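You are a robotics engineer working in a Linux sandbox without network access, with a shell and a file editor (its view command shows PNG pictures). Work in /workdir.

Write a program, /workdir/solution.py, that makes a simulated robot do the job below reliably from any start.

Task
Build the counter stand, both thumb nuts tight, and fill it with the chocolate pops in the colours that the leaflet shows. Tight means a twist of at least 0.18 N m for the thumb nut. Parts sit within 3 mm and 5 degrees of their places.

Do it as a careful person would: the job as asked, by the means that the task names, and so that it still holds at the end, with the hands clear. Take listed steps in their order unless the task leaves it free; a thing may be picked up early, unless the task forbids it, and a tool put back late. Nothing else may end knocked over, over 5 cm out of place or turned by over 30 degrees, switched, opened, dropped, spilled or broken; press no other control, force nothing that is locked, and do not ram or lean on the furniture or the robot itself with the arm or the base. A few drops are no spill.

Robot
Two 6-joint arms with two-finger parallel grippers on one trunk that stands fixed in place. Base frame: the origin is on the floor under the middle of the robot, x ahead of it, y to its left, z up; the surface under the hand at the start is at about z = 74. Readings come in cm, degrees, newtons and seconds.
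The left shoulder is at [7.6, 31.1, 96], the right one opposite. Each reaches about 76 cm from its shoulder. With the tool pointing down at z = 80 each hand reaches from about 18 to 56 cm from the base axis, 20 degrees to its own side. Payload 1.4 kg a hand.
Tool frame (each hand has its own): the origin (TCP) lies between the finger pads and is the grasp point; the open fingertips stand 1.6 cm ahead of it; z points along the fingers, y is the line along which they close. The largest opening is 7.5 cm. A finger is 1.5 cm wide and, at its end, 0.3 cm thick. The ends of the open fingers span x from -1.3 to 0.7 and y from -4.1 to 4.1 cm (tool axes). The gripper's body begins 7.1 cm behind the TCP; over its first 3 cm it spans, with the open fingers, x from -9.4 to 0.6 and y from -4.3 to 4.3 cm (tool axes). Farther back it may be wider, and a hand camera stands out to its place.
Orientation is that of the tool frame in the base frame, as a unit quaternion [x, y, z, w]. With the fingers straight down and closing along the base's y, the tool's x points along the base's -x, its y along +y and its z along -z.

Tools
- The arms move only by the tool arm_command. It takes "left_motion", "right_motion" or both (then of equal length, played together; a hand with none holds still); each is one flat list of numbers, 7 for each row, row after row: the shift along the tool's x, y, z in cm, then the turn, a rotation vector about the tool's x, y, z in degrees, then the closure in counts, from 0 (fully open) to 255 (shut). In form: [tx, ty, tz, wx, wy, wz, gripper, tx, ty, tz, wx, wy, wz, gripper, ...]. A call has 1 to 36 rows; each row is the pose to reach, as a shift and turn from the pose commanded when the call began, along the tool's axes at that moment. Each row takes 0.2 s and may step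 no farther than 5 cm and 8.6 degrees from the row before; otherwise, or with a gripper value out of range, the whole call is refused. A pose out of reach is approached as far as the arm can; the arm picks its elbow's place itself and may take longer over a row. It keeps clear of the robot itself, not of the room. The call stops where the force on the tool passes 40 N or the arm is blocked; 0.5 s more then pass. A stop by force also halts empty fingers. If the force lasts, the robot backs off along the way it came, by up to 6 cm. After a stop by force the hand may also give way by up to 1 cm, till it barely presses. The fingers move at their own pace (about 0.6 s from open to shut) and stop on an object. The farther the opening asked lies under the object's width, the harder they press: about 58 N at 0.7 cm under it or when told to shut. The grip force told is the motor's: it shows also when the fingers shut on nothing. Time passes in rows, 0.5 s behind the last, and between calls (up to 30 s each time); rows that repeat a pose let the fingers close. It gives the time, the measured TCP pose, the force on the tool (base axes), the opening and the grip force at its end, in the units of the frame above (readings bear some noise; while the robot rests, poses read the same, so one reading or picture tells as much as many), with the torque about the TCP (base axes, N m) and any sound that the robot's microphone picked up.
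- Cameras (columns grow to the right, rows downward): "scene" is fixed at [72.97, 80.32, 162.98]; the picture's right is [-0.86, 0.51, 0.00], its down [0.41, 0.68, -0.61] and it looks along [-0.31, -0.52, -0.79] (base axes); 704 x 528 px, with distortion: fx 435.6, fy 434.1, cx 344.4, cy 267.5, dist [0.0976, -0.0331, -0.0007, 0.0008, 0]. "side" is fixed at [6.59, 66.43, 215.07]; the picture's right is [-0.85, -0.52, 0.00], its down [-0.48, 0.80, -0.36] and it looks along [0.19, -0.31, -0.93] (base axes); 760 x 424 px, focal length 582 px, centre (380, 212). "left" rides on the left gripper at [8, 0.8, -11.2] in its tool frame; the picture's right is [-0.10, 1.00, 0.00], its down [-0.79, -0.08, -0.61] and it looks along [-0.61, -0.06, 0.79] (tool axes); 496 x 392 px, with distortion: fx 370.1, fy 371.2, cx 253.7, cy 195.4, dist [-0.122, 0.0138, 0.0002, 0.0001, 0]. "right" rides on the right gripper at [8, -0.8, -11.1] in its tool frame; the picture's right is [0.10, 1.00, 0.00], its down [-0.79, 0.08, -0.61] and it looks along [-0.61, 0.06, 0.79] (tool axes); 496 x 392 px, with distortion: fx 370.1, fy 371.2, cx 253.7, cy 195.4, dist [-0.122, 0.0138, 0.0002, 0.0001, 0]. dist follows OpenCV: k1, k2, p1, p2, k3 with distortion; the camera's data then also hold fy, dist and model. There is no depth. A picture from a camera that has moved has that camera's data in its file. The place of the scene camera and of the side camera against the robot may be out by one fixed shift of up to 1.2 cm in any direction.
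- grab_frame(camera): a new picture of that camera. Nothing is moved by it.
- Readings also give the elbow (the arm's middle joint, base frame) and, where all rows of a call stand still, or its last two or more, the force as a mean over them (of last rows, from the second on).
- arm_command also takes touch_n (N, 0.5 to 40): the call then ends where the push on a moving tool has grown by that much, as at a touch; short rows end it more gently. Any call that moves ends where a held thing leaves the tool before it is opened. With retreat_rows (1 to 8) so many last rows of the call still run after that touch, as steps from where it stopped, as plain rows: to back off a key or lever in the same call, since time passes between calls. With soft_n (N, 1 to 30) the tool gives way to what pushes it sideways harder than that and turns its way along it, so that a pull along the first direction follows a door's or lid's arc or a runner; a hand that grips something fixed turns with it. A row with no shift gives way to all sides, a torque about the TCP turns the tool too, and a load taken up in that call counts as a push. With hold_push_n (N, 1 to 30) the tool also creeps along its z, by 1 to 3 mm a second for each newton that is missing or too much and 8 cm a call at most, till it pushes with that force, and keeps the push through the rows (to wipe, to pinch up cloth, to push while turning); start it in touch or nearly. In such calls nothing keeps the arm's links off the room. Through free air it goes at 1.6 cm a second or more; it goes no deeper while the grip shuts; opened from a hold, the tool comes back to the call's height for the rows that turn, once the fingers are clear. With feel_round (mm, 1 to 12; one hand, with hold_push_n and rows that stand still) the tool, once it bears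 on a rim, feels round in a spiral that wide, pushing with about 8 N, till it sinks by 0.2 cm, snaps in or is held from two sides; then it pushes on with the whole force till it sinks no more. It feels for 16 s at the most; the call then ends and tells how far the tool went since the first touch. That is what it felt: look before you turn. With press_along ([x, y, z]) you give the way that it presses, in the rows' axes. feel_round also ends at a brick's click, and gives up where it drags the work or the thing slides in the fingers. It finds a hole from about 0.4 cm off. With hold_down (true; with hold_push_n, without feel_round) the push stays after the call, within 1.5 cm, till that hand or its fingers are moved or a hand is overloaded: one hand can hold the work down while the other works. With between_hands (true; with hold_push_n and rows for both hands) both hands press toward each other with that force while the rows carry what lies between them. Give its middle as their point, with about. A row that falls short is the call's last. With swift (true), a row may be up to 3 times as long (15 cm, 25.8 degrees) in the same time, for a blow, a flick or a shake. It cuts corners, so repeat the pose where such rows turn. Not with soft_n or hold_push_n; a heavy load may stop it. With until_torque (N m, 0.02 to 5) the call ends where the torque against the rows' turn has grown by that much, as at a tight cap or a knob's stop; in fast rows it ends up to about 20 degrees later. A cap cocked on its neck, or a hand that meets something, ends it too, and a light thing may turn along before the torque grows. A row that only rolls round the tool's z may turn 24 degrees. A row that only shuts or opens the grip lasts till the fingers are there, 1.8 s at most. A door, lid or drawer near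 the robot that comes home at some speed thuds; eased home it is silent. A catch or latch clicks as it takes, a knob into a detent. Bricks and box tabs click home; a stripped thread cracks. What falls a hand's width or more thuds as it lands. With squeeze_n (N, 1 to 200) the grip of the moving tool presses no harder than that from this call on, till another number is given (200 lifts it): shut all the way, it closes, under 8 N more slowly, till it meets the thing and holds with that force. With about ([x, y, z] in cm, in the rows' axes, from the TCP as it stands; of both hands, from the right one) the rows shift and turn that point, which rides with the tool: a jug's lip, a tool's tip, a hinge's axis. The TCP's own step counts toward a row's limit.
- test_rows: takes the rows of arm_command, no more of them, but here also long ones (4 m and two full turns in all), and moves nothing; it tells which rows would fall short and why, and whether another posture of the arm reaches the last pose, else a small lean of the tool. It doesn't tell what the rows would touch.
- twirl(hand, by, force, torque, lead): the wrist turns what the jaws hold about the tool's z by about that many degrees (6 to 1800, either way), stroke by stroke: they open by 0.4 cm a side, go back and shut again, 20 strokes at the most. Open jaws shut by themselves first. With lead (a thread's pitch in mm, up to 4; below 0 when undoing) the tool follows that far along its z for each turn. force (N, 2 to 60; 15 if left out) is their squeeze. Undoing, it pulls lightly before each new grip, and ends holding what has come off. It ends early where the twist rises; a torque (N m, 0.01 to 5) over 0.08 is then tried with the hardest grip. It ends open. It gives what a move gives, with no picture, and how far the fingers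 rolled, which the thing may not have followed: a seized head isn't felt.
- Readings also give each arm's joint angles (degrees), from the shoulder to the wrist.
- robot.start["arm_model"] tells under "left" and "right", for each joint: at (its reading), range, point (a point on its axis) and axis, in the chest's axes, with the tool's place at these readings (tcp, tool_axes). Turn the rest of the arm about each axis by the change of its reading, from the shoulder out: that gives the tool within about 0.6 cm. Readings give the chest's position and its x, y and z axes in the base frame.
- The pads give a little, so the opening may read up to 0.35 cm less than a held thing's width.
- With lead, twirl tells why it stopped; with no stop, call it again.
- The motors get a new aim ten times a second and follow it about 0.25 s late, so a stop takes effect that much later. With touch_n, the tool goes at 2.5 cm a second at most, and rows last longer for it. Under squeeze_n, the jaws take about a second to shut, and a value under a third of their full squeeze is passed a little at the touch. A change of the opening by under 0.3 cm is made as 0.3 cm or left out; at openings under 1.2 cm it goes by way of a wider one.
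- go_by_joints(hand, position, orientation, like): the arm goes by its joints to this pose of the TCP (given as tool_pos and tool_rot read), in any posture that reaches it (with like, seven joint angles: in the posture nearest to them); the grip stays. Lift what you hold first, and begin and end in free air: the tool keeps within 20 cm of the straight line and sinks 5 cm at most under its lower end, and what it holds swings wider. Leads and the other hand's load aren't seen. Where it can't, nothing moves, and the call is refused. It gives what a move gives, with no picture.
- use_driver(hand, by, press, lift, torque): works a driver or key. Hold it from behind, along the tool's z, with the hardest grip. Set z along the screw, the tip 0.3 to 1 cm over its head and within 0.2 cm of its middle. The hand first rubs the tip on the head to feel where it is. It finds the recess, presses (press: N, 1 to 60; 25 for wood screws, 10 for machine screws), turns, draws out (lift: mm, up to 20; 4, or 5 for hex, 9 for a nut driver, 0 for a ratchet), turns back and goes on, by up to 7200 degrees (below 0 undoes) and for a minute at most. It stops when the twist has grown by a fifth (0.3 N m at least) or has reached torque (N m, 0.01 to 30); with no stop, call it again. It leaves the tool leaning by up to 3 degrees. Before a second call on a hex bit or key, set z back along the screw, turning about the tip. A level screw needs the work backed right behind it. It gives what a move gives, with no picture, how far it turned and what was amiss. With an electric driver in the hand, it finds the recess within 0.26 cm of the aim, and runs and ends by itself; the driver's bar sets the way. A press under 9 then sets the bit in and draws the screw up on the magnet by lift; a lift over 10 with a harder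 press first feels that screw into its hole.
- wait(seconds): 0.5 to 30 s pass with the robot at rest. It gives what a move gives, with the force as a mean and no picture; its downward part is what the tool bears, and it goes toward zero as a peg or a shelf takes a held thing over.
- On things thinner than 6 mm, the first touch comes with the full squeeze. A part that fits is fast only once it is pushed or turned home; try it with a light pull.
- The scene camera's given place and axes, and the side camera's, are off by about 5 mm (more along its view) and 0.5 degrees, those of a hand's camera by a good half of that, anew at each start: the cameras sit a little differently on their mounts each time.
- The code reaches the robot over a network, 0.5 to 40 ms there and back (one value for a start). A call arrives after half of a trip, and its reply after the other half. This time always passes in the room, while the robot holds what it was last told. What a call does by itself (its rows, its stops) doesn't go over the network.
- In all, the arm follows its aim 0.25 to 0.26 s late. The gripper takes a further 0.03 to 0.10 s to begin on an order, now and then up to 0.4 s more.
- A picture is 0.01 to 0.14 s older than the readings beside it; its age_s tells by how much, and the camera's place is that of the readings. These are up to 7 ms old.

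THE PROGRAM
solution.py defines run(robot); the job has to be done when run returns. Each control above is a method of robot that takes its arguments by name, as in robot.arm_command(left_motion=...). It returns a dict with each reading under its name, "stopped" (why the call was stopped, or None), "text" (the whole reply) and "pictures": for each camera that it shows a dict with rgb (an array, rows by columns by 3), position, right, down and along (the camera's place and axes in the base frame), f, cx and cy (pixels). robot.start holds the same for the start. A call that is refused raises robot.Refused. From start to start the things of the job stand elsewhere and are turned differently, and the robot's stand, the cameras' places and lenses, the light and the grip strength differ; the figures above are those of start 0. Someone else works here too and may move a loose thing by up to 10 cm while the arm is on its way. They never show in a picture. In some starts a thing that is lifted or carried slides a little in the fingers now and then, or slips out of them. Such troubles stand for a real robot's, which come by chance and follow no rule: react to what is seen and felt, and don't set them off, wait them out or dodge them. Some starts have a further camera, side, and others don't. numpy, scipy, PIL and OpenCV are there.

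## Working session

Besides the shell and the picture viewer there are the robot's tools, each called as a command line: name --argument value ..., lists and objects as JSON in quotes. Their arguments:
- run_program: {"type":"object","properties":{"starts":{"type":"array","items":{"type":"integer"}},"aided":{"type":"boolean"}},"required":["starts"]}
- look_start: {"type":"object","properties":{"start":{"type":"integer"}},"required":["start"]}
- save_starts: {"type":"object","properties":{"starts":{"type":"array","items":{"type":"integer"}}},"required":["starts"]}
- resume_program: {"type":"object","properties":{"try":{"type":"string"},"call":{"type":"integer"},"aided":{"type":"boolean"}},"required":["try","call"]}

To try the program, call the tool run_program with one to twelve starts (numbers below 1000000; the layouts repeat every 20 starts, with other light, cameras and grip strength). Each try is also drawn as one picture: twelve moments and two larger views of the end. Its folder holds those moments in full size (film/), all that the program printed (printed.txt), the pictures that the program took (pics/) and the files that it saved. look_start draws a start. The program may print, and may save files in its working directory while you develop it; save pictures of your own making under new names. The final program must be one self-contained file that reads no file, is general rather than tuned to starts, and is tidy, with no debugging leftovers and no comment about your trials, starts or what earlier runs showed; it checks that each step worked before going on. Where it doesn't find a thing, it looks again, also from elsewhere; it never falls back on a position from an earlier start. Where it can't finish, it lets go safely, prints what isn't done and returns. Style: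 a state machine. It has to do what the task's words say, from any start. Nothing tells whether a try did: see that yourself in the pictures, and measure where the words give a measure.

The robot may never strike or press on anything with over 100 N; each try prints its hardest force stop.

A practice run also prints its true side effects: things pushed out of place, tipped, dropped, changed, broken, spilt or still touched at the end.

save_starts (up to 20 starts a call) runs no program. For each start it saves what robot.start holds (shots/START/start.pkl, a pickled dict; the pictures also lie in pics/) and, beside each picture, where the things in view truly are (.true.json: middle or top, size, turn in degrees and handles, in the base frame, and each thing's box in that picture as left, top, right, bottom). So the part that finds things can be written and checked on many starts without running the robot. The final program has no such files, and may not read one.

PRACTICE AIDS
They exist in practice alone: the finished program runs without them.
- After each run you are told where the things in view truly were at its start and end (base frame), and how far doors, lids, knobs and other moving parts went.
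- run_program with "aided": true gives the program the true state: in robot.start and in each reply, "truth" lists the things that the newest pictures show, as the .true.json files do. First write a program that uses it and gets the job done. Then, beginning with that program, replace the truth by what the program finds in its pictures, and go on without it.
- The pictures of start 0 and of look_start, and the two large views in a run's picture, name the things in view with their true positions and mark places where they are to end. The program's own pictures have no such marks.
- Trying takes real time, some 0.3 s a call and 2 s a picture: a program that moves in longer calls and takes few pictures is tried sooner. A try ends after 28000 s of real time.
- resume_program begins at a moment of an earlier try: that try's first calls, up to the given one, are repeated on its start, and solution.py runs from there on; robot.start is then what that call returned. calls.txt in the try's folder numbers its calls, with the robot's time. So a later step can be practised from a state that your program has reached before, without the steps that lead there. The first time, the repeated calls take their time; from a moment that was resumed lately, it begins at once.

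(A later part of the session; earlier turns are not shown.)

```bash
cd /workdir; cat src/p5.py src/p6.py | cut -c1-220 | head -c 29500
```

```text
# ------------------------------------------------------------------------------------ planning

# A place for a thing: its pose there, from how high above it the thing is lowered, and the turns
# about its axis with which it may sit there.
Place = namedtuple('Place', 'pose entry spins')
Plan = namedtuple('Plan', 'hand grip width target merit')
Drag = namedtuple('Drag', 'hand first shift')

ANY_SPIN = np.arange(0, 360, 10.0)
TILTS = np.concatenate([np.arange(-42, 43, 7.0), np.outer([-1, 1], [47, 50, 52, 54, 56, 59, 65]).ravel()])
SPARE_GAP, STROKE_GAP, RELEASE_GAP, BACK_OFF, HOVER = 1.3, 1.1, 0.8, 4.0, 2.0
STROKE_STEP, LEAN, HANDY_REACH = 5.0, 12, 65


def pinches(centres, closings, width, floor, lift, penalty=0.0, pad=(0, 0, 0.7)):
    """Tool poses that pinch at centres along closing directions, at all tilts about these directions.

    The tool rises by up to lift to keep its tips above the floor. Gives poses, widths and penalties.
    """
    centres, y = (np.repeat(v, len(TILTS), 0) for v in np.broadcast_arrays(centres, closings))
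    down = unit(y * y[:, 2:] - EZ)
    z = (rot(y * np.resize(TILTS, len(y))[:, None]) @ down[..., None])[..., 0]
    tools = along(centres, z, np.cross(y, z)) @ pose(p=-np.array(pad))
    tips = np.vstack([finger_corners(side, width + SPARE_GAP)[0] for side in (1, -1)])
    rise = np.maximum(floor - apply(tools, tips)[..., 2].min(1), 0) / -down[:, 2]
    keep = rise <= lift
    return shifted(tools, -down * rise[:, None])[keep], np.full(keep.sum(), width), (penalty + 3 * rise)[keep]


def leaning(directions, angle):
    return np.vstack([unit(directions + sign * np.tan(np.radians(angle)) * EZ) for sign in (1, -1)])


def pop_grips(T):
    ball, axis, around = T[:3, 3], T[:3, 2], heading(ANY_SPIN)
    sets = [pinches(ball, y[np.abs(y @ axis) < 0.66], 2 * BALL, TABLE + 0.3, 0.3, penalty, (0, 0, pad))
            for y, penalty, pad in ((around, 0, 0.7), (leaning(around, 8), 0.5, 0.7), (leaning(around, 15), 6, 1.1))]
    lengthwise = around[np.abs(around @ axis) > 0.7]
    over_stick = unit(lengthwise - 0.3 * np.sign(lengthwise @ axis)[:, None] * EZ)
    sets.append(pinches(ball, over_stick, 2 * BALL, TABLE + 0.27, 0.42, 10, (0, 0, 1.1)))
    across = unit(np.cross(axis, EZ)) * [[1], [-1]] if abs(axis[2]) < 0.9 else around @ T[:3, :3].T
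    for down in (2.8, 3.6, 4.6, 5.6):
        tools, widths, penalties = pinches(ball - down * axis, across, 2 * STICK_RADIUS, TABLE + 0.25, 0.85, 5 + down)
        free = clearance(place_spheres(tools, finger_spheres(2 * STICK_RADIUS)), [globe(ball, BALL)], 0) > 0.3
        sets.append((tools[free], widths[free], penalties[free]))
    return sets


def shelf_grips(T):
    across = heading(ANY_SPIN) @ T[:3, :3].T
    return [pinches(apply(T, [0, 0, 0.2]), across[[0, 18]], 4.0, max(T[2, 3] - 0.5, TABLE + 0.3), 0.25)] + [
        pinches(apply(T, [0, y, 1.6]), across, 1.4, T[2, 3] + 0.8, 0.4, 12) for y in SHELF_ROW[1:3]]


def round_grips(T, radius, half):
    axis, across = T[:3, 2], heading(ANY_SPIN) @ T[:3, :3].T
    level, centre = across[np.abs(across[:, 2]) < 0.2], T[:3, 3] + (half / 2 - 0.15) * axis * np.round(axis[2])
    floor = max(T[2, 3] - (half if abs(axis[2]) > 0.5 else radius), TABLE) + 0.28
    return [pinches(centre, level, 2 * radius, floor, 0.55),
            pinches(centre, level, 2 * radius, floor, 0.3, 12, (-0.2, 0, 1.35)),
            pinches(centre, leaning(level, 13), 2 * radius, floor, 0.7, 17, (-0.2, 0, 1.35))]


def grips(thing):
    """The ways to grip a thing: tool poses, gripped widths and penalties."""
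    if thing.kind in ROUND:
        sets = round_grips(thing.pose, *ROUND[thing.kind])
    else:
        sets = (shelf_grips if thing.kind == 'shelf' else pop_grips)(thing.pose)
    return [np.concatenate(column) for column in zip(*sets)]


def ease(margin):
    """The merit of a posture with this leeway."""
    return np.where(margin > 1, 10 * np.tanh(margin / 14), -np.inf)


class Planner:
    """Chooses grips, hands and resting places that keep clear of everything, and shuns grips tried in vain."""

    def __init__(self, rig):
        self.rig, self.joints = rig, rig.calibration.joints
        self.tried = []

    def tightness(self, hand, tools, gap, solids, least=0.2):
        """The merit of the clearance that the arm has through each row of tool poses."""
        q = self.joints(hand, tools)[0]
        room = np.empty(len(tools))
        for width in np.unique(gap):
            chosen = np.broadcast_to(gap, room.shape) == width
            room[chosen] = self.rig.room(hand, q[chosen], solids, width, NO_LOAD).min(1)
        return np.where(room > least, 12 * np.minimum(room, 0.7), -np.inf)

    def takes(self, hand, thing, solids, bold=False):
        """The grips with which a hand can take a thing, as its poses in the tool's frame, widths and merits.

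        Bold grips may be poor ones, or graze what is next to the thing.
        """
        tools, widths, penalties = grips(thing)
        for tool in self.tried:
            penalties = penalties + 12 * np.exp(-norm(twist_to(tool, tools) / np.repeat([30, 3], 3)) ** 2)
        ways = np.stack([tools, tools @ pose(p=-1.3 * EZ), tools @ pose(p=-2.6 * EZ), tools @ pose(p=-BACK_OFF * EZ),
                         shifted(tools, 2.5 * EZ)], 1)
        merits = ease(self.joints(hand, ways)[1].min(1)) - penalties
        fit = np.isfinite(merits)
        merits[fit] += self.tightness(hand, ways[fit], widths[fit] + SPARE_GAP, solids + thing.solids, 0.2 - 0.6 * bold)
        fit = np.isfinite(merits) if bold else merits > -16
        return inv(tools[fit]) @ thing.pose, widths[fit], merits[fit]

    def puts(self, hand, held, widths, merits, place, solids, least=0.2):
        """The best plan to put a thing at a place, for its poses in the tool's frame; or None."""
        targets = place.pose @ pose(rot(vec(0, 0, place.spins)))
        tools = (targets[None] @ inv(held)[:, None]).reshape(-1, 4, 4)
        which, spin = np.divmod(np.arange(len(tools)), len(targets))
        within = (self.joints(hand, tools)[1] > 1) & (np.abs(tools[:, 2, 1]) < 0.7)
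        tools, which, spin = tools[within], which[within], spin[within]
        ways = np.stack([tools, tools @ pose(p=-1.7 * EZ), tools @ pose(p=-3.4 * EZ),
                         shifted(tools, place.entry / 2 * EZ), shifted(tools, (place.entry + 2.5) * EZ)], 1)
        totals = merits[which] + 1.5 * ease(self.joints(hand, ways)[1].min(1)) - LEAN * (1 + tools[:, 2, 2])
        order = np.argsort(-totals + RNG.uniform(0, 2, len(totals)))[:np.isfinite(totals).sum()]
        best = None
        for first in range(0, min(len(order), 3000), 150):
            batch = order[first:first + 150]
            if best and best.merit > totals[batch].max() + 6:
                break
            final = totals[batch] + self.tightness(hand, ways[batch], widths[which[batch]] + RELEASE_GAP, solids, least)
            k = batch[final.argmax()]
            if final.max() > (best.merit if best else -np.inf):
                best = Plan(hand, held[which[k]], widths[which[k]], targets[spin[k]], final.max())
        return best

    def direct(self, thing, place, solids, later=()):
        """The best plan to take a thing and put it at a place in one grip; or None."""
        plans = []
        for hand in HANDS:
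            held, widths, merits = self.takes(hand, thing, solids + list(later))
            plans.append(len(held) and self.puts(hand, held, widths, merits, place, solids))
        return max(filter(None, plans), key=lambda plan: plan.merit, default=None)

    def can_take(self, thing, solids):
        return any(len(self.takes(hand, thing, solids)[0]) for hand in HANDS)

    def resting_places(self, kind, spots, solids):
        """Random places at which a small thing could be set down with room all round it."""
        for spot in RNG.permutation(spots):
            if kind in FLAVOURS:
                T = along(spot + BALL * EZ, -lying(RNG.uniform(-1, 1) * RNG.choice([75, 75, 180])))
            else:
                T = pose(p=spot + ROUND[kind][1] * EZ)
            spheres = place_spheres(T, spheres_of(kind))
            if clearance(spheres, solids, 0) > 2.4 and norm((spots - spheres[-1, :3])[:, :2]).min() < 1.5:
                yield Place(T, 0.5, ANY_SPIN)

    def relay(self, holds, kind, place, spots, solids, later):
        """The best plan to set a thing down where it can be taken to its place, with the solids that stand later.

        The holds are, by hand, the thing's poses in the tool's frame with widths and merits.
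        """
        plans = []
        for tried, rest in enumerate(self.resting_places(kind, spots, solids) if kind != 'shelf' else []):
            if tried > 150 or tried > 25 and sum(plan.merit > 0 for plan in plans) > 5:
                break
            firsts = [self.puts(hand, *(column[np.argsort(-hold[2])[:120]] for column in hold), rest, solids)
                      for hand, hold in holds.items() if len(hold[0])]
            first = max(filter(None, firsts), key=lambda plan: plan.merit, default=None)
            if first:
                second = self.direct(Thing(kind, rest.pose), place, solids, later)
                plans.append(first._replace(merit=0.3 * first.merit + (second.merit if second else -60)))
        return max(plans, key=lambda plan: plan.merit, default=None)

    def drag(self, thing, solids, count=4000):
        """The best stroke of shut fingertips that draws a far thing in, or swings its stick inward; or None."""
        hand = min(HANDS, key=lambda h: norm(shoulder(h) - thing.point))
        if norm((thing.point - shoulder(hand))[:2]) < HANDY_REACH:
            return None
        outward = bearing(thing.point - shoulder(hand))
        if thing.kind in FLAVOURS:
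            stick, radius = bearing(-thing.pose[:3, 2]), RNG.uniform(4, 6, (count, 1))
            swing = np.clip((outward - stick) % 360 - 180, -75, 75)
            if abs(swing) < 15:
                return None
            starts = radius * heading(stick - np.sign(swing) * RNG.uniform(12, 25, count))
            shifts, solids = radius * heading(stick + swing) - starts, solids + thing.solids[:1]
        else:
            starts, shifts = RNG.uniform(0.5, 3, (count, 1)) * heading(outward), np.tile(-6 * heading(outward), (count, 1))
        tilts = heading(RNG.normal(outward - 90, 15, count)) * RNG.uniform(35, 72, (count, 1))
        tools = along(thing.point + starts, -rot(tilts) @ EZ, RNG.normal(size=(count, 3))) @ pose(p=-1.6 * EZ)
        fit = self.joints(hand, tools)[1] > -5
        tools, shifts = shifted(tools[fit], vec(0, 0, [2])), shifts[fit]
        for _ in range(8):
            tools = shifted(tools, vec(0, 0, -clearance(place_spheres(tools, finger_spheres(SHUT)), thing.solids)))
        ways = shifted(tools[:, None], shifts[:, None] * np.array([[0], [0], [0.5], [1], [1]]) + vec(0, 0, [3, 0.3, 0.3, 0.3, 3]))
        merits = ease(self.joints(hand, ways)[1].min(1)) - 12 * apply(tools, 1.6 * EZ)[:, 2]
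        fit = np.isfinite(merits)
        merits[fit] += self.tightness(hand, ways[fit], SHUT, solids)
        return Drag(hand, tools[merits.argmax()], shifts[merits.argmax()]) if np.isfinite(merits).any() else None

    def stroke(self, centre, solids):
        """The hand, the first tool pose and the angle of a long clockwise stroke about a seated nut."""
        tools = pinches(centre + 0.1 * EZ, EY[None], NUT_WIDTH, centre[2] - NUT_HEIGHT / 2 + 0.45, 0.7, pad=(-0.2, 0, 0.9))[0]
        arcs = turned(tools[:, None], vec(0, 0, -np.arange(0, 720, STROKE_STEP)), centre)
        best = (0,)
        for hand in HANDS:
            q, margin = self.joints(hand, arcs)
            free = (margin > 7) & (self.joints(hand, arcs @ pose(p=-BACK_OFF * EZ))[1] > 1)
            free[free] = self.rig.room(hand, q[free], solids, NUT_WIDTH + STROKE_GAP, NO_LOAD) > 0.2
            for arc, runs in zip(arcs, (ndimage.label(row)[0] for row in free)):
                run = arc[runs == 1 + np.bincount(runs, minlength=2)[1:].argmax()]
                span = min((len(run) - 1) * STROKE_STEP, 220)
                merit = span * (1 - angle_between(arc[0, :3, 2], -EZ) / 120)
                best = (merit, hand, run[0], span) if merit > best[0] else best
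        if best[0] < 20:
            raise Setback('no hand has room to turn the nut')
        return best[1:]

# ------------------------------------------------------------------------------------ the scene

class Scene:
    """What is known of the table, and the looking that it takes to know it."""

    def __init__(self, rig):
        self.rig, self.calibration = rig, rig.calibration
        self.leaflet, self.fixtures, self.loose, self.spots = None, [], [], np.zeros((0, 3))
        self.mounted = {}
        self.pictures = []

    @property
    def stand(self):
        return self.calibration.stand

    @property
    def built(self):
        """The things that are on the stand."""
        return [Thing(thing.kind, self.stand @ thing.pose) for thing in self.mounted.values()]

    @property
    def stand_shape(self):
        shape, threads = list(BASE_SHAPE), dict(THREADS)
        for slot, thing in self.mounted.items():
            if slot.kind == 'shelf':
                shape += placed(SHELF_SHAPE, thing.pose)
            if slot.kind == 'nut':
                del threads[slot.y]
        return shape + list(threads.values())

    def solids(self, but=None):
        """All that stands in the way, but for one loose thing or the thing in one slot."""
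        things = self.fixtures + [thing for slot, thing in zip(self.mounted, self.built) if slot != but] + self.loose
        return solids_of('base', self.stand) + [solid for thing in things if thing is not but for solid in thing.solids]

    def unexplored(self):
        """The known solids, and all the room that things not yet found may take."""
        low = [Unknown(*block(flat(60, 20), 60, 100, -60, 12))]
        if self.leaflet is not None:
            return low + self.solids() + [block(self.leaflet @ PAGE @ pose(p=30 * EX), 20, 100, -10, 42)]
        front = self.stand[0, 3] + 14 if self.calibration.places else 50
        return low + [Unknown(*block(flat(front, 20) @ PAGE @ pose(p=40 * EX), 40, 100, -40, 32))]

    def look(self, hand, held=None, roughly=False):
        picture = self.rig.picture(hand)
        if self.calibration.places:
            self.register(picture, held, roughly)
        return picture

    def register(self, picture, held=None, roughly=False):
        """Fits a picture to the stand, which also improves the calibration.

        For work at the stand, held lists what is in the hands; a small part of the stand will do then.
        """
        stand, camera, doubt, free = self.stand, picture.camera, picture.doubt, picture.free
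        sigma = np.sqrt(np.diag(doubt))
        reach = 3 + 14 * norm(sigma[:3]) + 28 * norm(sigma[3:])
        unsure = roughly and reach > 22
        if unsure:
            picture.camera = aim_at_stand(picture, self.stand_shape, stand)
        picture.free = picture.apart_from([thing for thing in self.built if thing.kind != 'shelf'] + (held or []))
        seen, weight, agree = fit_camera(picture, self.stand_shape, stand, min(reach, 22))
        picture.free, count, share = free, agree.sum(), agree.sum() / max(len(agree), 1)
        if unsure:
            ends = picture.sees(apply(stand, grid([-5, 0, 5], [-16, 16], [1]))).reshape(3, 2).any(0).all()
            good = ends and count >= 50 and share > 0.6
        else:
            good = count >= 50 and share > 0.45 or held is not None and share > 0.35 and count >= max(4 / share ** 3, 12)
        if not good:
            picture.camera, picture.doubt = camera, doubt
            return False
        picture.on_stand = inv(stand) @ picture.camera
        self.calibration.add_sight(picture.hand, picture.q, seen, weight)
        picture.camera = self.stand @ picture.on_stand
        return True

    def update(self, pictures):
        """Brings the cameras of pictures in line with the latest calibration."""
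        for p in pictures:
            if p.on_stand is None:
                p.camera, p.doubt = self.calibration.camera(p.hand, p.q), self.calibration.camera_doubt(p.hand, p.q)
            else:
                p.camera = self.stand @ p.on_stand
        return pictures

    def go_to_best(self, hand, postures, merits, solids):
        """Goes to the best of the postures that is free, if there is one."""
        ranked = postures[np.argsort(-merits)[:np.isfinite(merits).sum()]][:600]
        return any(self.rig.reach(hand, q, solids) for q in ranked[self.rig.room(hand, ranked, solids) > 1.5][:40:8])

    def look_from(self, hand, postures, merits, solids, roughly=False):
        if not self.go_to_best(hand, postures, merits, solids):
            raise Setback('no place to look from')
        return self.look(hand, roughly=roughly)

    def share_in_view(self, hand, cameras, points):
        """Which points each camera pose would have in the free part of its picture."""
        lens, local = self.rig.lenses[hand], apply(inv(cameras), points)
        free = open_view(lens, hand, round(self.rig.gap(hand), 1))
        return (sample(free, lens.project(local)) > 0.9) & (local[..., 2] > 5)

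    def measure_fingers(self, hand):
        """Learns from the open fingertips how the camera sits on the hand."""
        self.rig.set_gap(hand, OPEN)
        picture = self.rig.picture(hand)
        picture.camera, picture.doubt = camera_mount(hand), spread(Calibration.SIGMA[19:])
        picture.free, picture.blockers = np.ones_like(picture.free), picture.blockers[:0]
        seen, weight, agree = fit_camera(picture, FINGERTIP_SHAPE, np.eye(4), 20)
        if agree.mean() > 0.45:
            weight = weight @ np.linalg.inv(np.eye(6) + spread([0.1] * 3, [0.05] * 3) @ weight)
            self.calibration.finger_sights[hand].append((twist_to(camera_mount(hand), seen), weight))
        self.rig.set_gap(hand, SHUT)

    def base_views(self, hand, T, near):
        """Postures that look at a base at T, with merits for seeing all of it from above."""
        postures, cameras = self.rig.viewpoints(hand, apply(T, 2 * EZ), near, 48, 40)
        whole = self.share_in_view(hand, cameras, apply(T, grid([-9, 0, 9], [-18, -6, 6, 18], [2]))).mean(1)
        return postures, whole + unit(cameras[:, :3, 3] - T[:3, 3])[:, 2]

    def find_stand(self, hands=HANDS):
        """Looks over the table until a picture shows the base well."""
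        model = self.calibration
        guess = self.stand if model.places else flat(46, 20)
        for attempt in range(12):
            hand = min(hands, key=lambda h: norm(shoulder(h) - guess[:3, 3]))
            postures, merits = self.base_views(hand, guess, 40)
            merits = 10 * merits - effort(self.rig.q(hand), postures)
            picture = self.look_from(hand, postures, merits, self.unexplored(), True)
            if picture.on_stand is not None:
                return
            score, T = match_stand([picture], Overhead([15, -50], [85, 90], 0.5))
            if score > 0.6:
                if model.places and T[:3, 0] @ self.stand[:3, 0] < 0:
                    T = T @ pose(rot(180 * EZ))
                turn = (bearing(T[:3, 0]) - model.places[-1][2] + 180) % 360 - 180 if model.places else bearing(T[:3, 0])
                model.new_place(20, np.array([T[0, 3], T[1, 3], turn + (model.places[-1][2] if model.places else 0)]))
                picture.doubt = picture.doubt + spread([0.1, 0.1, 2], [1, 1, 0.1])
                if self.register(picture, roughly=True):
                    return
                del model.places[-1], model.drifts[-1]
            guess = T if score > 0.3 and attempt % 3 != 2 else flat(*RNG.uniform([36, -15], [54, 55]))
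        raise Setback('the base of the stand was not found')

    def calibrate(self, hand, count=6):
        """Views of the base from postures that differ widely."""
        for _ in range(count + 6):
            done = [s.q for s in self.calibration.sights if s.hand == hand]
            if len(done) >= count:
                return
            postures, merits = self.base_views(hand, self.stand, 27 if len(done) > 1 else 38)
            novelty = np.min([norm((postures - q) * [0, 1, 1, 1, 1, 0.6]) for q in done], 0) if done else 0
            merits = novelty - 14 * effort(self.rig.q(hand), postures) + (50 if len(done) > 1 else 200) * merits
            self.pictures.append(self.look_from(hand, postures, merits, self.unexplored(), True))
        raise Setback('the %s camera could not make out the base' % hand)

    def cells(self):
        """Points all over the part of the table that the arms can reach."""
        cells = grid(np.arange(-22, 31, 3), np.arange(-60, 61, 3), [TABLE + 1.5]) + self.stand[:3, 3] * [1, 1, 0]
        return cells[np.min([norm((cells - shoulder(hand))[:, :2]) for hand in HANDS], 0) < 76]

    def sweep(self, cells, times=2):
        """Takes more pictures until the cells have been seen well so many times."""
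        def shown(hand, cameras):
            lines = cameras[:, None, :3, 3] - cells
            return self.share_in_view(hand, cameras, cells) & (norm(lines) < 58) & (unit(lines)[..., 2] > 0.55)

        solids = self.unexplored()
        need = times - sum((shown(p.hand, p.camera[None])[0] for p in self.pictures), np.zeros(len(cells)))
        for _ in range(30):
            if (need > 0).mean() < 0.01:
                return
            options = []
            for hand in HANDS:
                targets = cells[RNG.choice(np.flatnonzero(need > 0), 1500)]
                postures, cameras = self.rig.viewpoints(hand, targets, 30, 50, 40, 1500)
                free = self.rig.room(hand, postures, solids) > 1.5
                gains = shown(hand, cameras[free]) @ np.clip(need, 0, 2)
                options.append((hand, postures[free], gains / (3 + effort(self.rig.q(hand), postures[free]))))
            hand, postures, merits = max(options, key=lambda option: option[2].max(initial=0))
            if merits.max(initial=0) < 0.002 * len(cells):
                return
            self.pictures.append(self.look_from(hand, postures, merits, solids))
            need -= shown(hand, self.pictures[-1].camera[None])[0]

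    def close_look(self, points, near, solids, hands=HANDS, facing=EZ, earlier=()):
        """A picture of some points from nearby, from about the facing direction and unlike earlier ones."""
        centre, options = points.mean(0), []
        for hand in hands:
            postures, cameras = self.rig.viewpoints(hand, centre, near, 50, 15)
            eyes = cameras[:, :3, 3]
            shown = self.share_in_view(hand, cameras, points) & in_sight(eyes, points, solids)
            novelty = np.min([np.minimum(angle_between(eyes - centre, p.eye - centre), 40) for p in earlier] or [0], 0)
            merits = (60 * shown.mean(1) - norm(eyes - centre) - angle_between(eyes - centre, facing) / 4 + novelty / 2
                      - 2 * effort(self.rig.q(hand), postures))
            options.append((hand, postures, np.where(self.rig.room(hand, postures, self.unexplored()) > 1.5, merits, -np.inf)))
        return self.look_from(*max(options, key=lambda option: option[2].max(initial=-np.inf)), self.unexplored())

    def find_fixtures(self, view):
        """The leaflet and the drying blocks."""
        pictures = self.pictures
        score, T = match_leaflet(pictures, view)
        if score < 0.5:
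            raise Setback('the leaflet was not found')
        showing = nearest_views(pictures, apply(T, 15 * EY), 3) + nearest_views(pictures, apply(T, -15 * EY), 3)
        self.leaflet = fit_thing(showing, SHAPES['leaflet'], T, spread([0.1, 0.1, 2], [1, 1, 0.1]), 12).pose
        self.fixtures = [Thing('leaflet', self.leaflet)] + [thing for thing in self.fixtures if thing.kind == 'rest']
        for T in match_box(pictures, view, lambda p: p.colour('paper'), 4.8, 12.5, 2.6, 3):
            fit = fit_thing(nearest_views(pictures, T[:3, 3]), SHAPES['block'], T, spread([0.1, 0.1, 3], [0.8, 0.8, 0.1]), 10)
            if agreement(fit) > 0.4:
                self.fixtures.append(Thing('block', fit.pose))

    def find_shelf(self, view):
        """The loose shelf, and the rest on which it lies."""
        for T in match_box(self.pictures, view, woodwork, 2, 14.8, 2.2, 2):
            if distance(apply(T, EZ), solids_of('base', self.stand)) > 0:
                fit = fit_thing(nearest_views(self.pictures, T[:3, 3]), SHELF_SHAPE, shifted(T, 1.7 * EZ),
                                spread([2, 6, 3], [0.8, 0.8, 0.5]), 10)
                if agreement(fit) > 0.3:
                    self.loose.append(Thing('shelf', fit.pose))
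                    if not any(thing.kind == 'rest' for thing in self.fixtures):
                        self.fixtures.append(Thing('rest', flat(*fit.pose[:2, 3], bearing(fit.pose[:3, 0]))))
                    return

    def take_stock(self):
        """Makes out everything that lies about from the pictures, and looks closer at what is doubtful."""
        view, self.loose = Overhead(self.stand[:2, 3] - [26, 64], self.stand[:2, 3] + [34, 64]), []
        self.update(self.pictures)
        self.find_fixtures(view)
        if not any(thing.kind == 'shelf' for thing in self.built):
            self.find_shelf(view)
        large = self.solids()
        small = spot(self.pictures, view, large, self.leaflet)
        doubtful = [thing for thing in small if thing.merit < 0.5 or not thing.whole or thing.point[2] > TABLE + 3]
        for thing in doubtful:
            for _ in range(2):
                around = thing.point + 5 * heading(np.arange(0, 360, 60)) * (thing.kind in FLAVOURS) + EZ
                self.pictures.append(self.close_look(around, 22, large, earlier=self.pictures[-1:]))
        self.loose += spot(self.update(self.pictures), view, large, self.leaflet) if doubtful else small
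        table, seen = view.lay(self.pictures, lambda p: p.colour('table'), 0)
        bare = ndimage.distance_transform_edt((table[..., 0] > 0.45) & (seen > 0.1)) * view.step > 2.5
        self.spots = view.points(0)[::3, ::3][bare[::3, ::3]]

    def read_leaflet(self):
        """The flavours that the leaflet's view from above shows, for the shelf's sockets and then the base's."""
        dots = DIAGRAM_SCALE * np.vstack([vec(ROW_X, SHELF_ROW, 0), vec(-ROW_X, BASE_ROW, 0)])
        T, pictures, readings = self.leaflet @ DIAGRAM, [], []
        for _ in range(5):
            frame = apply(T, grid([-3.5, 3.5], [-6, 0, 6], [0.5]))
            pictures.append(self.close_look(frame, 20, self.solids(), facing=T[:3, 2], earlier=pictures))
            readings.append(read_dots(pictures[-1], T, dots))
            if readings[-1] and readings.count(readings[-1]) > 1:
                return readings[-1]
        raise Setback('the leaflet could not be read')
```

```bash
cd /workdir; cat src/p7.py
```

```text
# ------------------------------------------------------------------------------------- handling

SQUEEZE = {'pillar': 25, 'nut': 40, 'shelf': 40, 'stick': 30, 'slack': 3, **dict.fromkeys(FLAVOURS, 5)}
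LEAD = np.array([1, 1, 1, 0.4, 0.4, 0])

# A nut drops onto its rod to LEAD_IN above its seat and turns about THREAD degrees from there.
# Twists are in N m; TIGHT leaves a margin over the 0.18 asked for, yet does not swing the stand.
LEAD_IN, THREAD, SNUG, TIGHT = 0.7, 2000, 0.11, 0.3
FINGERTIPS = vec(0, [-1.5, 1.5], 1.2)

# The points of a thing, in its own frame, that have to find a rod or a socket.
PROBES = {'pillar': vec(0, 0, [-PILLAR_HEIGHT / 2]), 'nut': vec(0, 0, [-NUT_HEIGHT / 2]),
          'shelf': vec(0, [ROD_Y, -ROD_Y], -SHELF_THICK / 2), **dict.fromkeys(FLAVOURS, vec(0, 0, [-STICK]))}


def trusted(picture):
    """The picture with its camera's pose taken as true, so that it tells where things are against the hand itself."""
    picture.doubt = Calibration.SCATTER
    return picture


class Hold:
    """A thing in a hand: its pose in the tool's frame, its width there, the opening, and where it came from."""

    def __init__(self, hand, kind, grip, width, gap, origin):
        self.hand, self.kind, self.grip, self.width, self.gap, self.origin = hand, kind, grip, width, gap, origin

    @property
    def by_ball(self):
        return self.kind in FLAVOURS and self.width > BALL

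    def square(self):
        """Makes the grip such as the flat pads force it to be, and gives the doubt that is left about it."""
        if self.kind != 'shelf':
            axis = self.grip[:3, 2] * ([1, 1, 1] if self.by_ball else [1, 0, 1])
            self.grip = along(self.grip[:3, 3] * [1, 0, 1], axis, self.grip[:3, 0])
        turn = [4, 6, 4] if self.by_ball else [1.5, 3, 1.5] if self.kind == 'shelf' else [0.6, 3, 0.6]
        return spread(turn, [0.3, 0.1, 0.3])


class Hands:
    """Taking things and putting them."""

    def __init__(self, rig, scene, planner):
        self.rig, self.scene, self.planner = rig, scene, planner
        self.hold = None

    def find_again(self, hand, thing):
        """Corrects the pose of a loose thing that lies before the hand, from elsewhere if it is not plain to see."""
        scene, picture = self.scene, self.rig.picture(hand)
        doubt = spread([3, 3, 5], [0.45] * 3) if thing.kind in FLAVOURS else spread([0.7, 0.7, 2], [0.5, 0.5, 0.2])
        spheres, solids = place_spheres(thing.pose, spheres_of(thing.kind)), scene.solids(thing)
        points = spheres[:, :3]
        for last in (False, True):
            plain = np.average(in_sight(picture.eye[None], points, solids, 0.4)[0] | ~picture.sees(points), 0, spheres[:, 3] ** 2)
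            seen, merit = refit([trusted(picture)], thing.kind, thing.pose, doubt, 22)
            if merit > 0.3 and (last or plain > 0.7):
                thing.pose = seen
                return
            if not last:
                picture = scene.close_look(points, 18, solids, [hand], earlier=[picture])
        raise Setback('the %s is not where it was' % thing.kind)

    def lookout(self, hand, ready, thing):
        """The pose, at or above the one ready for a grip, from which the hand's camera sees most of the thing."""
        rig, rises = self.rig, np.arange(0, 7.0)
        poses, solids = shifted(ready, vec(0, 0, rises)), self.scene.solids(thing)
        q, margin = rig.calibration.joints(hand, poses)
        cameras, spheres = rig.calibration.camera(hand, q), place_spheres(thing.pose, spheres_of(thing.kind))
        shown = self.scene.share_in_view(hand, cameras, spheres[:, :3]) & in_sight(cameras[:, :3, 3], spheres[:, :3], solids, 0.5)
        free = np.logical_and.accumulate((margin > 1) & (rig.room(hand, q, solids) > 0.2))
        return poses[np.argmax(free * (1 + np.average(shown, 1, spheres[:, 3]) - 0.03 * rises))]

    def approach(self, hand, thing, tool, back):
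        """Goes to a tool pose by way of one behind it, both corrected by a look at the thing. Gives the pose."""
        rig, expected = self.rig, thing.pose
        lookout = rig.posture(hand, self.lookout(hand, tool @ back, thing))
        rig.travel(hand, lookout, self.scene.solids(), 0.8)
        self.find_again(hand, thing)
        if effort(rig.q(hand), lookout) > 0.2:
            rig.travel(hand, lookout, self.scene.solids(), 0.8)
        twist = twist_to(expected, thing.pose)
        tool = shifted(turned(tool, twist[:3] * EZ, expected[:3, 3]), twist[3:])
        rig.resync(hand)
        rig.trace(hand, np.concatenate([straight(rig.tool(hand), tool @ back), straight(tool @ back, tool)[1:]]), 0.3)
        rig.settle(hand, tool, FINGERTIPS, 0.12, 3)
        return tool

    def drag(self, thing, stroke):
        """Lays the shut fingertips behind a thing and draws them along."""
        rig, hand = self.rig, stroke.hand
        rig.set_gap(hand, SHUT)
        tool = self.approach(hand, thing, shifted(stroke.first, EZ), pose(p=2 * stroke.first[2, :3]))
        for _ in range(4):
            rig.slide(hand, shifted(rig.aimed(hand), (tool - rig.tool(hand))[:3, 3] - 1.1 * EZ), 0.2)
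        rig.slide(hand, shifted(rig.aimed(hand), stroke.shift + 0.7 * unit(stroke.shift)), 0.12)
        rig.slide(hand, shifted(rig.tool(hand), 4 * EZ), 0.3)

    def pick(self, thing, plan):
        rig, scene, hand, tool = self.rig, self.scene, plan.hand, thing.pose @ inv(plan.grip)
        self.planner.tried.append(tool)
        rig.set_gap(hand, plan.width + SPARE_GAP)
        self.approach(hand, thing, tool, pose(p=-BACK_OFF * EZ))
        gap = rig.set_gap(hand, 0, SQUEEZE[thing.kind if plan.width > 1 else 'stick'])
        if abs(gap - plan.width + 0.1) > 0.3:
            raise Setback('the fingers did not close on the %s' % thing.kind)
        grip = inv(rig.tool(hand)) @ thing.pose
        grip[1, 3] = plan.grip[1, 3]
        self.hold = Hold(hand, thing.kind, grip, plan.width, gap, thing.pose)
        scene.loose.remove(thing)
        rig.load[hand] = place_spheres(grip, spheres_of(thing.kind))
        self.withdraw(hand, 3)
        self.measure_in_hand()
        self.planner.tried.pop()

    def withdraw(self, hand, least=0):
        """Draws a hand out from among the things until there is room round it; straight up if it holds one."""
        rig, tool = self.rig, self.rig.tool(hand)
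        ways = EZ[None] if len(rig.load[hand]) else unit([-tool[:3, 2], EZ - tool[:3, 2], EZ])
        lengths = np.arange(0, 11, 0.5)
        poses = shifted(tool, ways[:, None] * lengths[:, None])
        q, margin = rig.calibration.joints(hand, poses)
        room = np.minimum(rig.room(hand, q, self.scene.solids()), 1) + 0.05 * np.minimum(margin, 0)
        way = room[:, :10].mean(1).argmax()
        end = np.argmax(np.where(lengths < least, -np.inf, room[way] - 0.03 * lengths))
        if end:
            rig.slide(hand, poses[way, end], 0.25)

    def holding(self):
        """Whether the thing is still in the hand; forgets it if not."""
        hold = self.hold
        if hold and abs(self.rig.gap(hold.hand) - hold.gap) > min(0.45, hold.gap / 2):
            self.hold, self.rig.load[hold.hand] = None, NO_LOAD
        return self.hold is not None

    def check_hold(self):
        kind = self.hold.kind
        if not self.holding():
            raise Setback('the %s left the hand' % kind)

    def held_pose(self):
        return self.rig.tool(self.hold.hand) @ self.hold.grip

    def measure_in_hand(self):
        self.measure([trusted(self.rig.picture(self.hold.hand))])

    def measure(self, pictures):
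        """Sees how the thing sits in the hand, farther afield if it seems to have slid. Tells whether it was seen."""
        self.check_hold()
        rig, hold = self.rig, self.hold
        tool, best = rig.tool(hold.hand), (None, 0)
        axes = np.kron(np.eye(2), tool[:3, :3])
        doubt = axes @ hold.square() @ axes.T
        for scale in (1, 2.2):
            if best[1] < 0.45:
                seen, merit = refit(pictures, hold.kind, tool @ hold.grip, scale ** 2 * doubt, 14 * scale)
                best = (seen, merit) if merit > 1.2 * best[1] else best
        if best[1] > 0.2:
            hold.grip = inv(tool) @ best[0]
            rig.load[hold.hand] = place_spheres(hold.grip, spheres_of(hold.kind))
        return best[1] > 0.2

    def measure_at_work(self):
        """Measures the held thing against the stand; from a third side unless two pictures tell all."""
        scene, hold = self.scene, self.hold
        pictures = watched, own = self.look_at_work(hold.hand)
        seen, T = self.measure(pictures), self.held_pose()
        eyes = [p.eye for p in pictures if hold.kind in FLAVOURS and shows_stick(p, hold.kind, T)]
        if not seen or hold.kind in FLAVOURS and crosswise(eyes, eyes, T[:3, 3]).max(initial=0) < 0.5:
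            self.station_watcher(eyes + [watched.eye])
            if not self.measure(scene.update([scene.look(watched.hand, [Thing(hold.kind, T)]), watched, own])):
                raise Setback('the %s is not seen in the hand' % hold.kind)

    def plan_put(self, place):
        hold = self.hold
        return self.planner.puts(hold.hand, hold.grip[None], np.array([hold.width]), np.zeros(1), place, self.scene.solids(), 0)

    def station_watcher(self, others):
        """Brings the free hand's camera to where it sees the stand and the held thing, across the other views of it."""
        rig, scene, hold = self.rig, self.scene, self.hold
        hand, T = OTHER[hold.hand], self.held_pose()
        probes = apply(T, PROBES[hold.kind])
        focus = np.vstack([probes, probes - EZ * 1.2, probes + EZ * 1.2, T[:3, 3] + 1.6 * EZ])
        rim = apply(scene.stand, grid([-7.5, 7.5], np.linspace(-15.5, 15.5, 6), [BASE_TOP]))
        postures, cameras = rig.viewpoints(hand, (2 * focus.mean(0) + rim.mean(0)) / 3, 22, 55, 15)
        eyes, arm = cameras[:, :3, 3], rig.spheres(hold.hand, load=NO_LOAD)
        shown = [scene.share_in_view(hand, cameras, points) & ~hidden(eyes[:, None], points, arm) for points in (focus, rim)]
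        lines = eyes - probes.mean(0)
        merits = (80 * (shown[0] & in_sight(eyes, focus, scene.solids(), 0)).mean(1) + 30 * shown[1].mean(1)
                  + 35 * crosswise(eyes, others, T[:3, 3]).min(1) - 15 * np.abs(unit(lines)[:, 2] - 0.5) - 0.7 * norm(lines)
                  - 1.5 * effort(rig.q(hand), postures))
        scene.go_to_best(hand, postures, merits, scene.unexplored() + rig.arm_solids(hold.hand, 3))

    def look_at_work(self, hand):
        """Pictures from the watching hand and the working hand."""
        held = [Thing(self.hold.kind, self.held_pose())] if self.hold else []
        pictures = self.scene.update([self.scene.look(h, held) for h in (OTHER[hand], hand)])
        if all(p.on_stand is None for p in pictures):
            raise Setback('the stand is not where it was')
        return pictures

    def above(self, seat, height):
        """The tool pose that holds the thing so high above a seat given in the stand's frame."""
        return shifted(self.scene.stand @ seat, height * EZ) @ inv(self.hold.grip)

    def bring(self, place):
        """Carries the thing over its place. Gives the place in the stand's frame, with the spin chosen."""
        rig, scene, hand = self.rig, self.scene, self.hold.hand
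        plan = self.plan_put(place)
        if plan is None:
            raise Setback('the %s cannot be put from this grip' % self.hold.kind)
        seat = inv(scene.stand) @ plan.target
        if rig.gap(OTHER[hand]) > 1:
            rig.set_gap(OTHER[hand], SHUT)
        rig.travel(hand, rig.posture(hand, self.above(seat, place.entry + HOVER + 0.4)), scene.solids(), 0.6)
        self.station_watcher(rig.calibration.camera(hand, rig.q(hand))[:3, 3])
        return seat

    def line_up(self, seat, height):
        """Holds the thing true above its seat, as two cameras see it."""
        rig, hold = self.rig, self.hold
        for _ in range(4):
            self.measure_at_work()
            tool, probes = self.above(seat, height), apply(hold.grip, PROBES[hold.kind])
            twist = twist_to(rig.tool(hold.hand), tool)
            if norm(twist[:3]) < 2.5 and norm(twist[3:] * [1, 1, 0.5]) < 0.6:
                return
            rig.settle(hold.hand, tool, probes, 0.2, 2)

    def miss(self, goal):
        """The twist that is wanting to a goal, its shift taken halfway between the hand and the held thing's end."""
        now, probes = self.rig.tool(self.hold.hand), apply(self.hold.grip, PROBES[self.hold.kind])
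        error = twist_to(now, goal)
        error[3:] = 0.5 * error[3:] + 0.5 * (apply(goal, probes) - apply(now, probes)).mean(0)
        return error

    def lower(self, goal, mouth, run_up=0.6):
        """Sinks the tool on the upright line to a goal, slowest about the height of the mouth.

        Ends there or where the tool is held up, and gives the height that is left.
        """
        rig, hand, trail = self.rig, self.hold.hand, []
        lead = np.clip(twist_to(rig.tool(hand), rig.aimed(hand)), -LEAD, LEAD)
        while True:
            self.check_hold()
            height, level = (T[2, 3] - goal[2, 3] for T in (rig.tool(hand), rig.aimed(hand)))
            trail.append((level, height))
            earlier = [then for aim, then in trail if level + 0.7 < aim <= trail[0][0] - run_up]
            if height < -0.15 or height - level > 1.5 or earlier and earlier[-1] - height < 0.2:
                return height
            lead = np.clip(lead + 0.6 * self.miss(goal) * (len(trail) > 1), -LEAD, LEAD)
            step = np.clip(0.5 * min(abs(level - mouth), max(level, 0)), 0.25, 1.0)
            rig.slide(hand, shifted(twisted(goal, lead), (level - step) * EZ), 0.3)

    def rub(self, goal):
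        """Draws the held thing to and fro, star-wise, over the rod that holds it up. Tells whether it sank."""
        rig, hand = self.rig, self.hold.hand
        centre, top, misses = rig.aimed(hand), rig.tool(hand)[2, 3], [np.zeros(3)]
        for turn, reach in enumerate(np.linspace(0.4, 0.9, 10)):
            rig.slide(hand, shifted(centre, reach * heading(165 * turn)), 0.07)
            self.check_hold()
            if rig.tool(hand)[2, 3] < top - 0.25:
                return True
            misses.append(self.miss(goal)[3:] * [1, 1, 0])
            centre = shifted(centre, 0.2 * (misses[-1] + misses[-2]))
        return False

    def in_socket(self, seat):
        """Whether the cameras see the stick of the held pop down in the socket of its seat."""
        self.measure_at_work()
        point = (SOCKET - STICK) * EZ
        miss = apply(self.held_pose(), point) - apply(self.scene.stand @ seat, point)
        return norm(miss[:2]) < 0.45 and miss[2] < 0.7

    def let_go(self):
        rig, hold = self.rig, self.hold
        now, aim = rig.tool(hold.hand), rig.aimed(hold.hand)
        rig.slide(hold.hand, shifted(now, max(aim[2, 3] - now[2, 3], -0.15) * EZ))
        rig.set_gap(hold.hand, hold.width + RELEASE_GAP)
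        self.hold, rig.load[hold.hand] = None, NO_LOAD
        rig.slide(hold.hand, rig.tool(hold.hand) @ pose(p=-3.4 * EZ), 0.3)

    def insert(self, place):
        """Brings the held thing onto its rod or into its socket. Gives its seat in the stand's frame."""
        rig, hold = self.rig, self.hold
        seat, mouth = self.bring(place), place.entry
        near = {'nut': 0.22, 'pillar': mouth - 1.5}.get(hold.kind, 0.35)
        for attempt in range(5):
            self.line_up(seat, mouth + HOVER)
            goal = shifted(self.above(seat, 0), 0.15 * heading(120 * attempt) * (attempt > 1))
            rig.resync(hold.hand)
            left = self.lower(goal, mouth)
            while left > near and hold.kind not in FLAVOURS and self.rub(goal):
                left = self.lower(goal, mouth, 0)
            if hold.kind == 'pillar' and 0.35 < left < near:
                rig.set_gap(hold.hand, 0, SQUEEZE['slack'])
                self.lower(goal, mouth, 0)
            self.scene.calibration.new_place(0.15)
            if self.in_socket(seat) if hold.kind in FLAVOURS else left < near:
                return seat
            rig.slide(hold.hand, shifted(goal, (mouth + HOVER + 0.4) * EZ), 0.2)
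        raise Setback('the %s did not go in' % hold.kind)

    def set_down(self, place):
        """Sets the held thing down on the table."""
        rig, scene, hold = self.rig, self.scene, self.hold
        plan = self.plan_put(place)
        if plan is None:
            raise Setback('the %s cannot be set down from this grip' % hold.kind)
        rig.travel(hold.hand, rig.posture(hold.hand, shifted(plan.target @ inv(hold.grip), 2.5 * EZ)), scene.solids(), 0.6)
        self.measure_in_hand()
        rig.resync(hold.hand)
        self.lower(plan.target @ inv(hold.grip), 0)
        thing = Thing(hold.kind, plan.target)
        scene.loose.append(thing)
        self.let_go()
        self.find_again(hold.hand, thing)

    def nut_height(self, hand, slot):
        """How high the hand's camera sees a nut above its seat."""
        scene, nut = self.scene, self.scene.mounted[slot]
        scene.calibration.new_place(0.2)
        picture = scene.look(hand)
        seen, merit = refit([picture], 'nut', scene.stand @ nut.pose, spread([1] * 3, [0.06, 0.06, 0.25]), 14)
        if merit < 0.2:
            raise Setback('the nut is not seen on its rod')
        nut.pose = pose(p=[slot.x, slot.y, seen[2, 3] - TABLE])
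        return nut.point[2] - slot.z

    def wind(self, hand, first, centre, span, press, idling):
        """One stroke on a nut, in small steps once it is snug. Tells whether the nut came tight.

        Idling lists the twists read while the nut ran free, which are the arm's own friction.
        """
        rig, angle, twists, wary, tight = self.rig, 0, [0], 0, False
        rig.settle(hand, first, FINGERTIPS, 0.15, 2)
        if abs(rig.set_gap(hand, 0, SQUEEZE['nut']) - NUT_WIDTH) > 0.3:
            raise Setback('the fingers did not close on the nut')
        while angle < span - 1 and not tight:
            arc = np.linspace(angle, min(angle + (2.5 if wary else 75), span), 15)[1:]
            poses = shifted(turned(first, vec(0, 0, -arc), centre), -press * EZ)
            whole = rig.trace(hand, poses, 0.8, until_torque=1.0 if wary else 0.15)
            reached = (bearing(first[:3, 1]) - bearing(rig.tool(hand)[:3, 1]) + 30) % 360 - 30
            angle = arc[-1] if whole else max(reached, angle + 0.5)
            if whole and not wary:
                idling.append(rig.twist(hand))
            twists.append(rig.twist(hand) - np.median(idling))
            wary = 5 if twists[-1] > SNUG or not whole else max(wary - 1, 0)
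            tight = min(twists[-2:]) > TIGHT or min(twists[-6:]) > 0.7 * TIGHT
            if rig.gap(hand) < NUT_WIDTH - 0.35:
                raise Setback('the fingers slid off the nut')
        rig.slide(hand, shifted(rig.tool(hand), 0.3 * EZ))
        rig.set_gap(hand, NUT_WIDTH + STROKE_GAP)
        return tight

    def screw(self, slot):
        """Runs a nut down its rod, stroke by stroke, until it is tight."""
        rig, scene, seat = self.rig, self.scene, np.array(slot[1:4])
        hand, first, span = self.planner.stroke(apply(scene.stand, seat), scene.solids(but=slot))
        first, height, idling = inv(scene.stand) @ first, LEAD_IN, [0.04]
        rig.park(OTHER[hand], scene.solids())
        rig.set_gap(hand, NUT_WIDTH + STROKE_GAP)
        rig.travel(hand, rig.posture(hand, scene.stand @ first @ pose(p=-BACK_OFF * EZ)), scene.solids(), 0.8)
        self.nut_height(hand, slot)
        rig.resync(hand)
        rig.slide(hand, scene.stand @ shifted(first, (height + 0.3) * EZ), 0.3)
        for _ in range(int(1.7 * THREAD / span) + 1):
            height = np.clip((height - LEAD_IN * span / THREAD + self.nut_height(hand, slot)) / 2, 0, LEAD_IN)
            start = shifted(first, height * EZ)
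            if self.wind(hand, scene.stand @ start, apply(scene.stand, seat), span, 0.4 * height, idling):
                break
            back = shifted(turned(start, vec(0, 0, np.linspace(-span, 0, 45)[1:]), seat), 0.3 * EZ)
            if not rig.trace(hand, scene.stand @ back, 1.0, until_torque=0.25):
                raise Setback('the open fingers caught on something')
        else:
            raise Setback('the nut does not come tight')
        rig.slide(hand, rig.tool(hand) @ pose(p=-3.4 * EZ), 0.3)
        scene.calibration.new_place(0.5)
        if self.nut_height(hand, slot) > 0.35:
            raise Setback('the nut is stuck above the shelf')

    def free(self):
        """After a setback: opens fingers that have caught something by chance, and draws both hands back."""
        rig = self.rig
        for hand in HANDS:
            if rig.grip[hand] == closure(0) and not (self.holding() and self.hold.hand == hand):
                rig.set_gap(hand, rig.gap(hand) + RELEASE_GAP)
            self.withdraw(hand, 4 * (rig.tool(hand)[2, 3] < TABLE + SHELF_TOP + STICK + 3))

    def give_up(self):
        """Lowers a thing that is still held onto whatever is under it, and lets it go."""
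        if self.holding():
            tool = self.rig.tool(self.hold.hand)
            self.lower(shifted(tool, (TABLE - tool[2, 3]) * EZ), 0)
            self.let_go()
```

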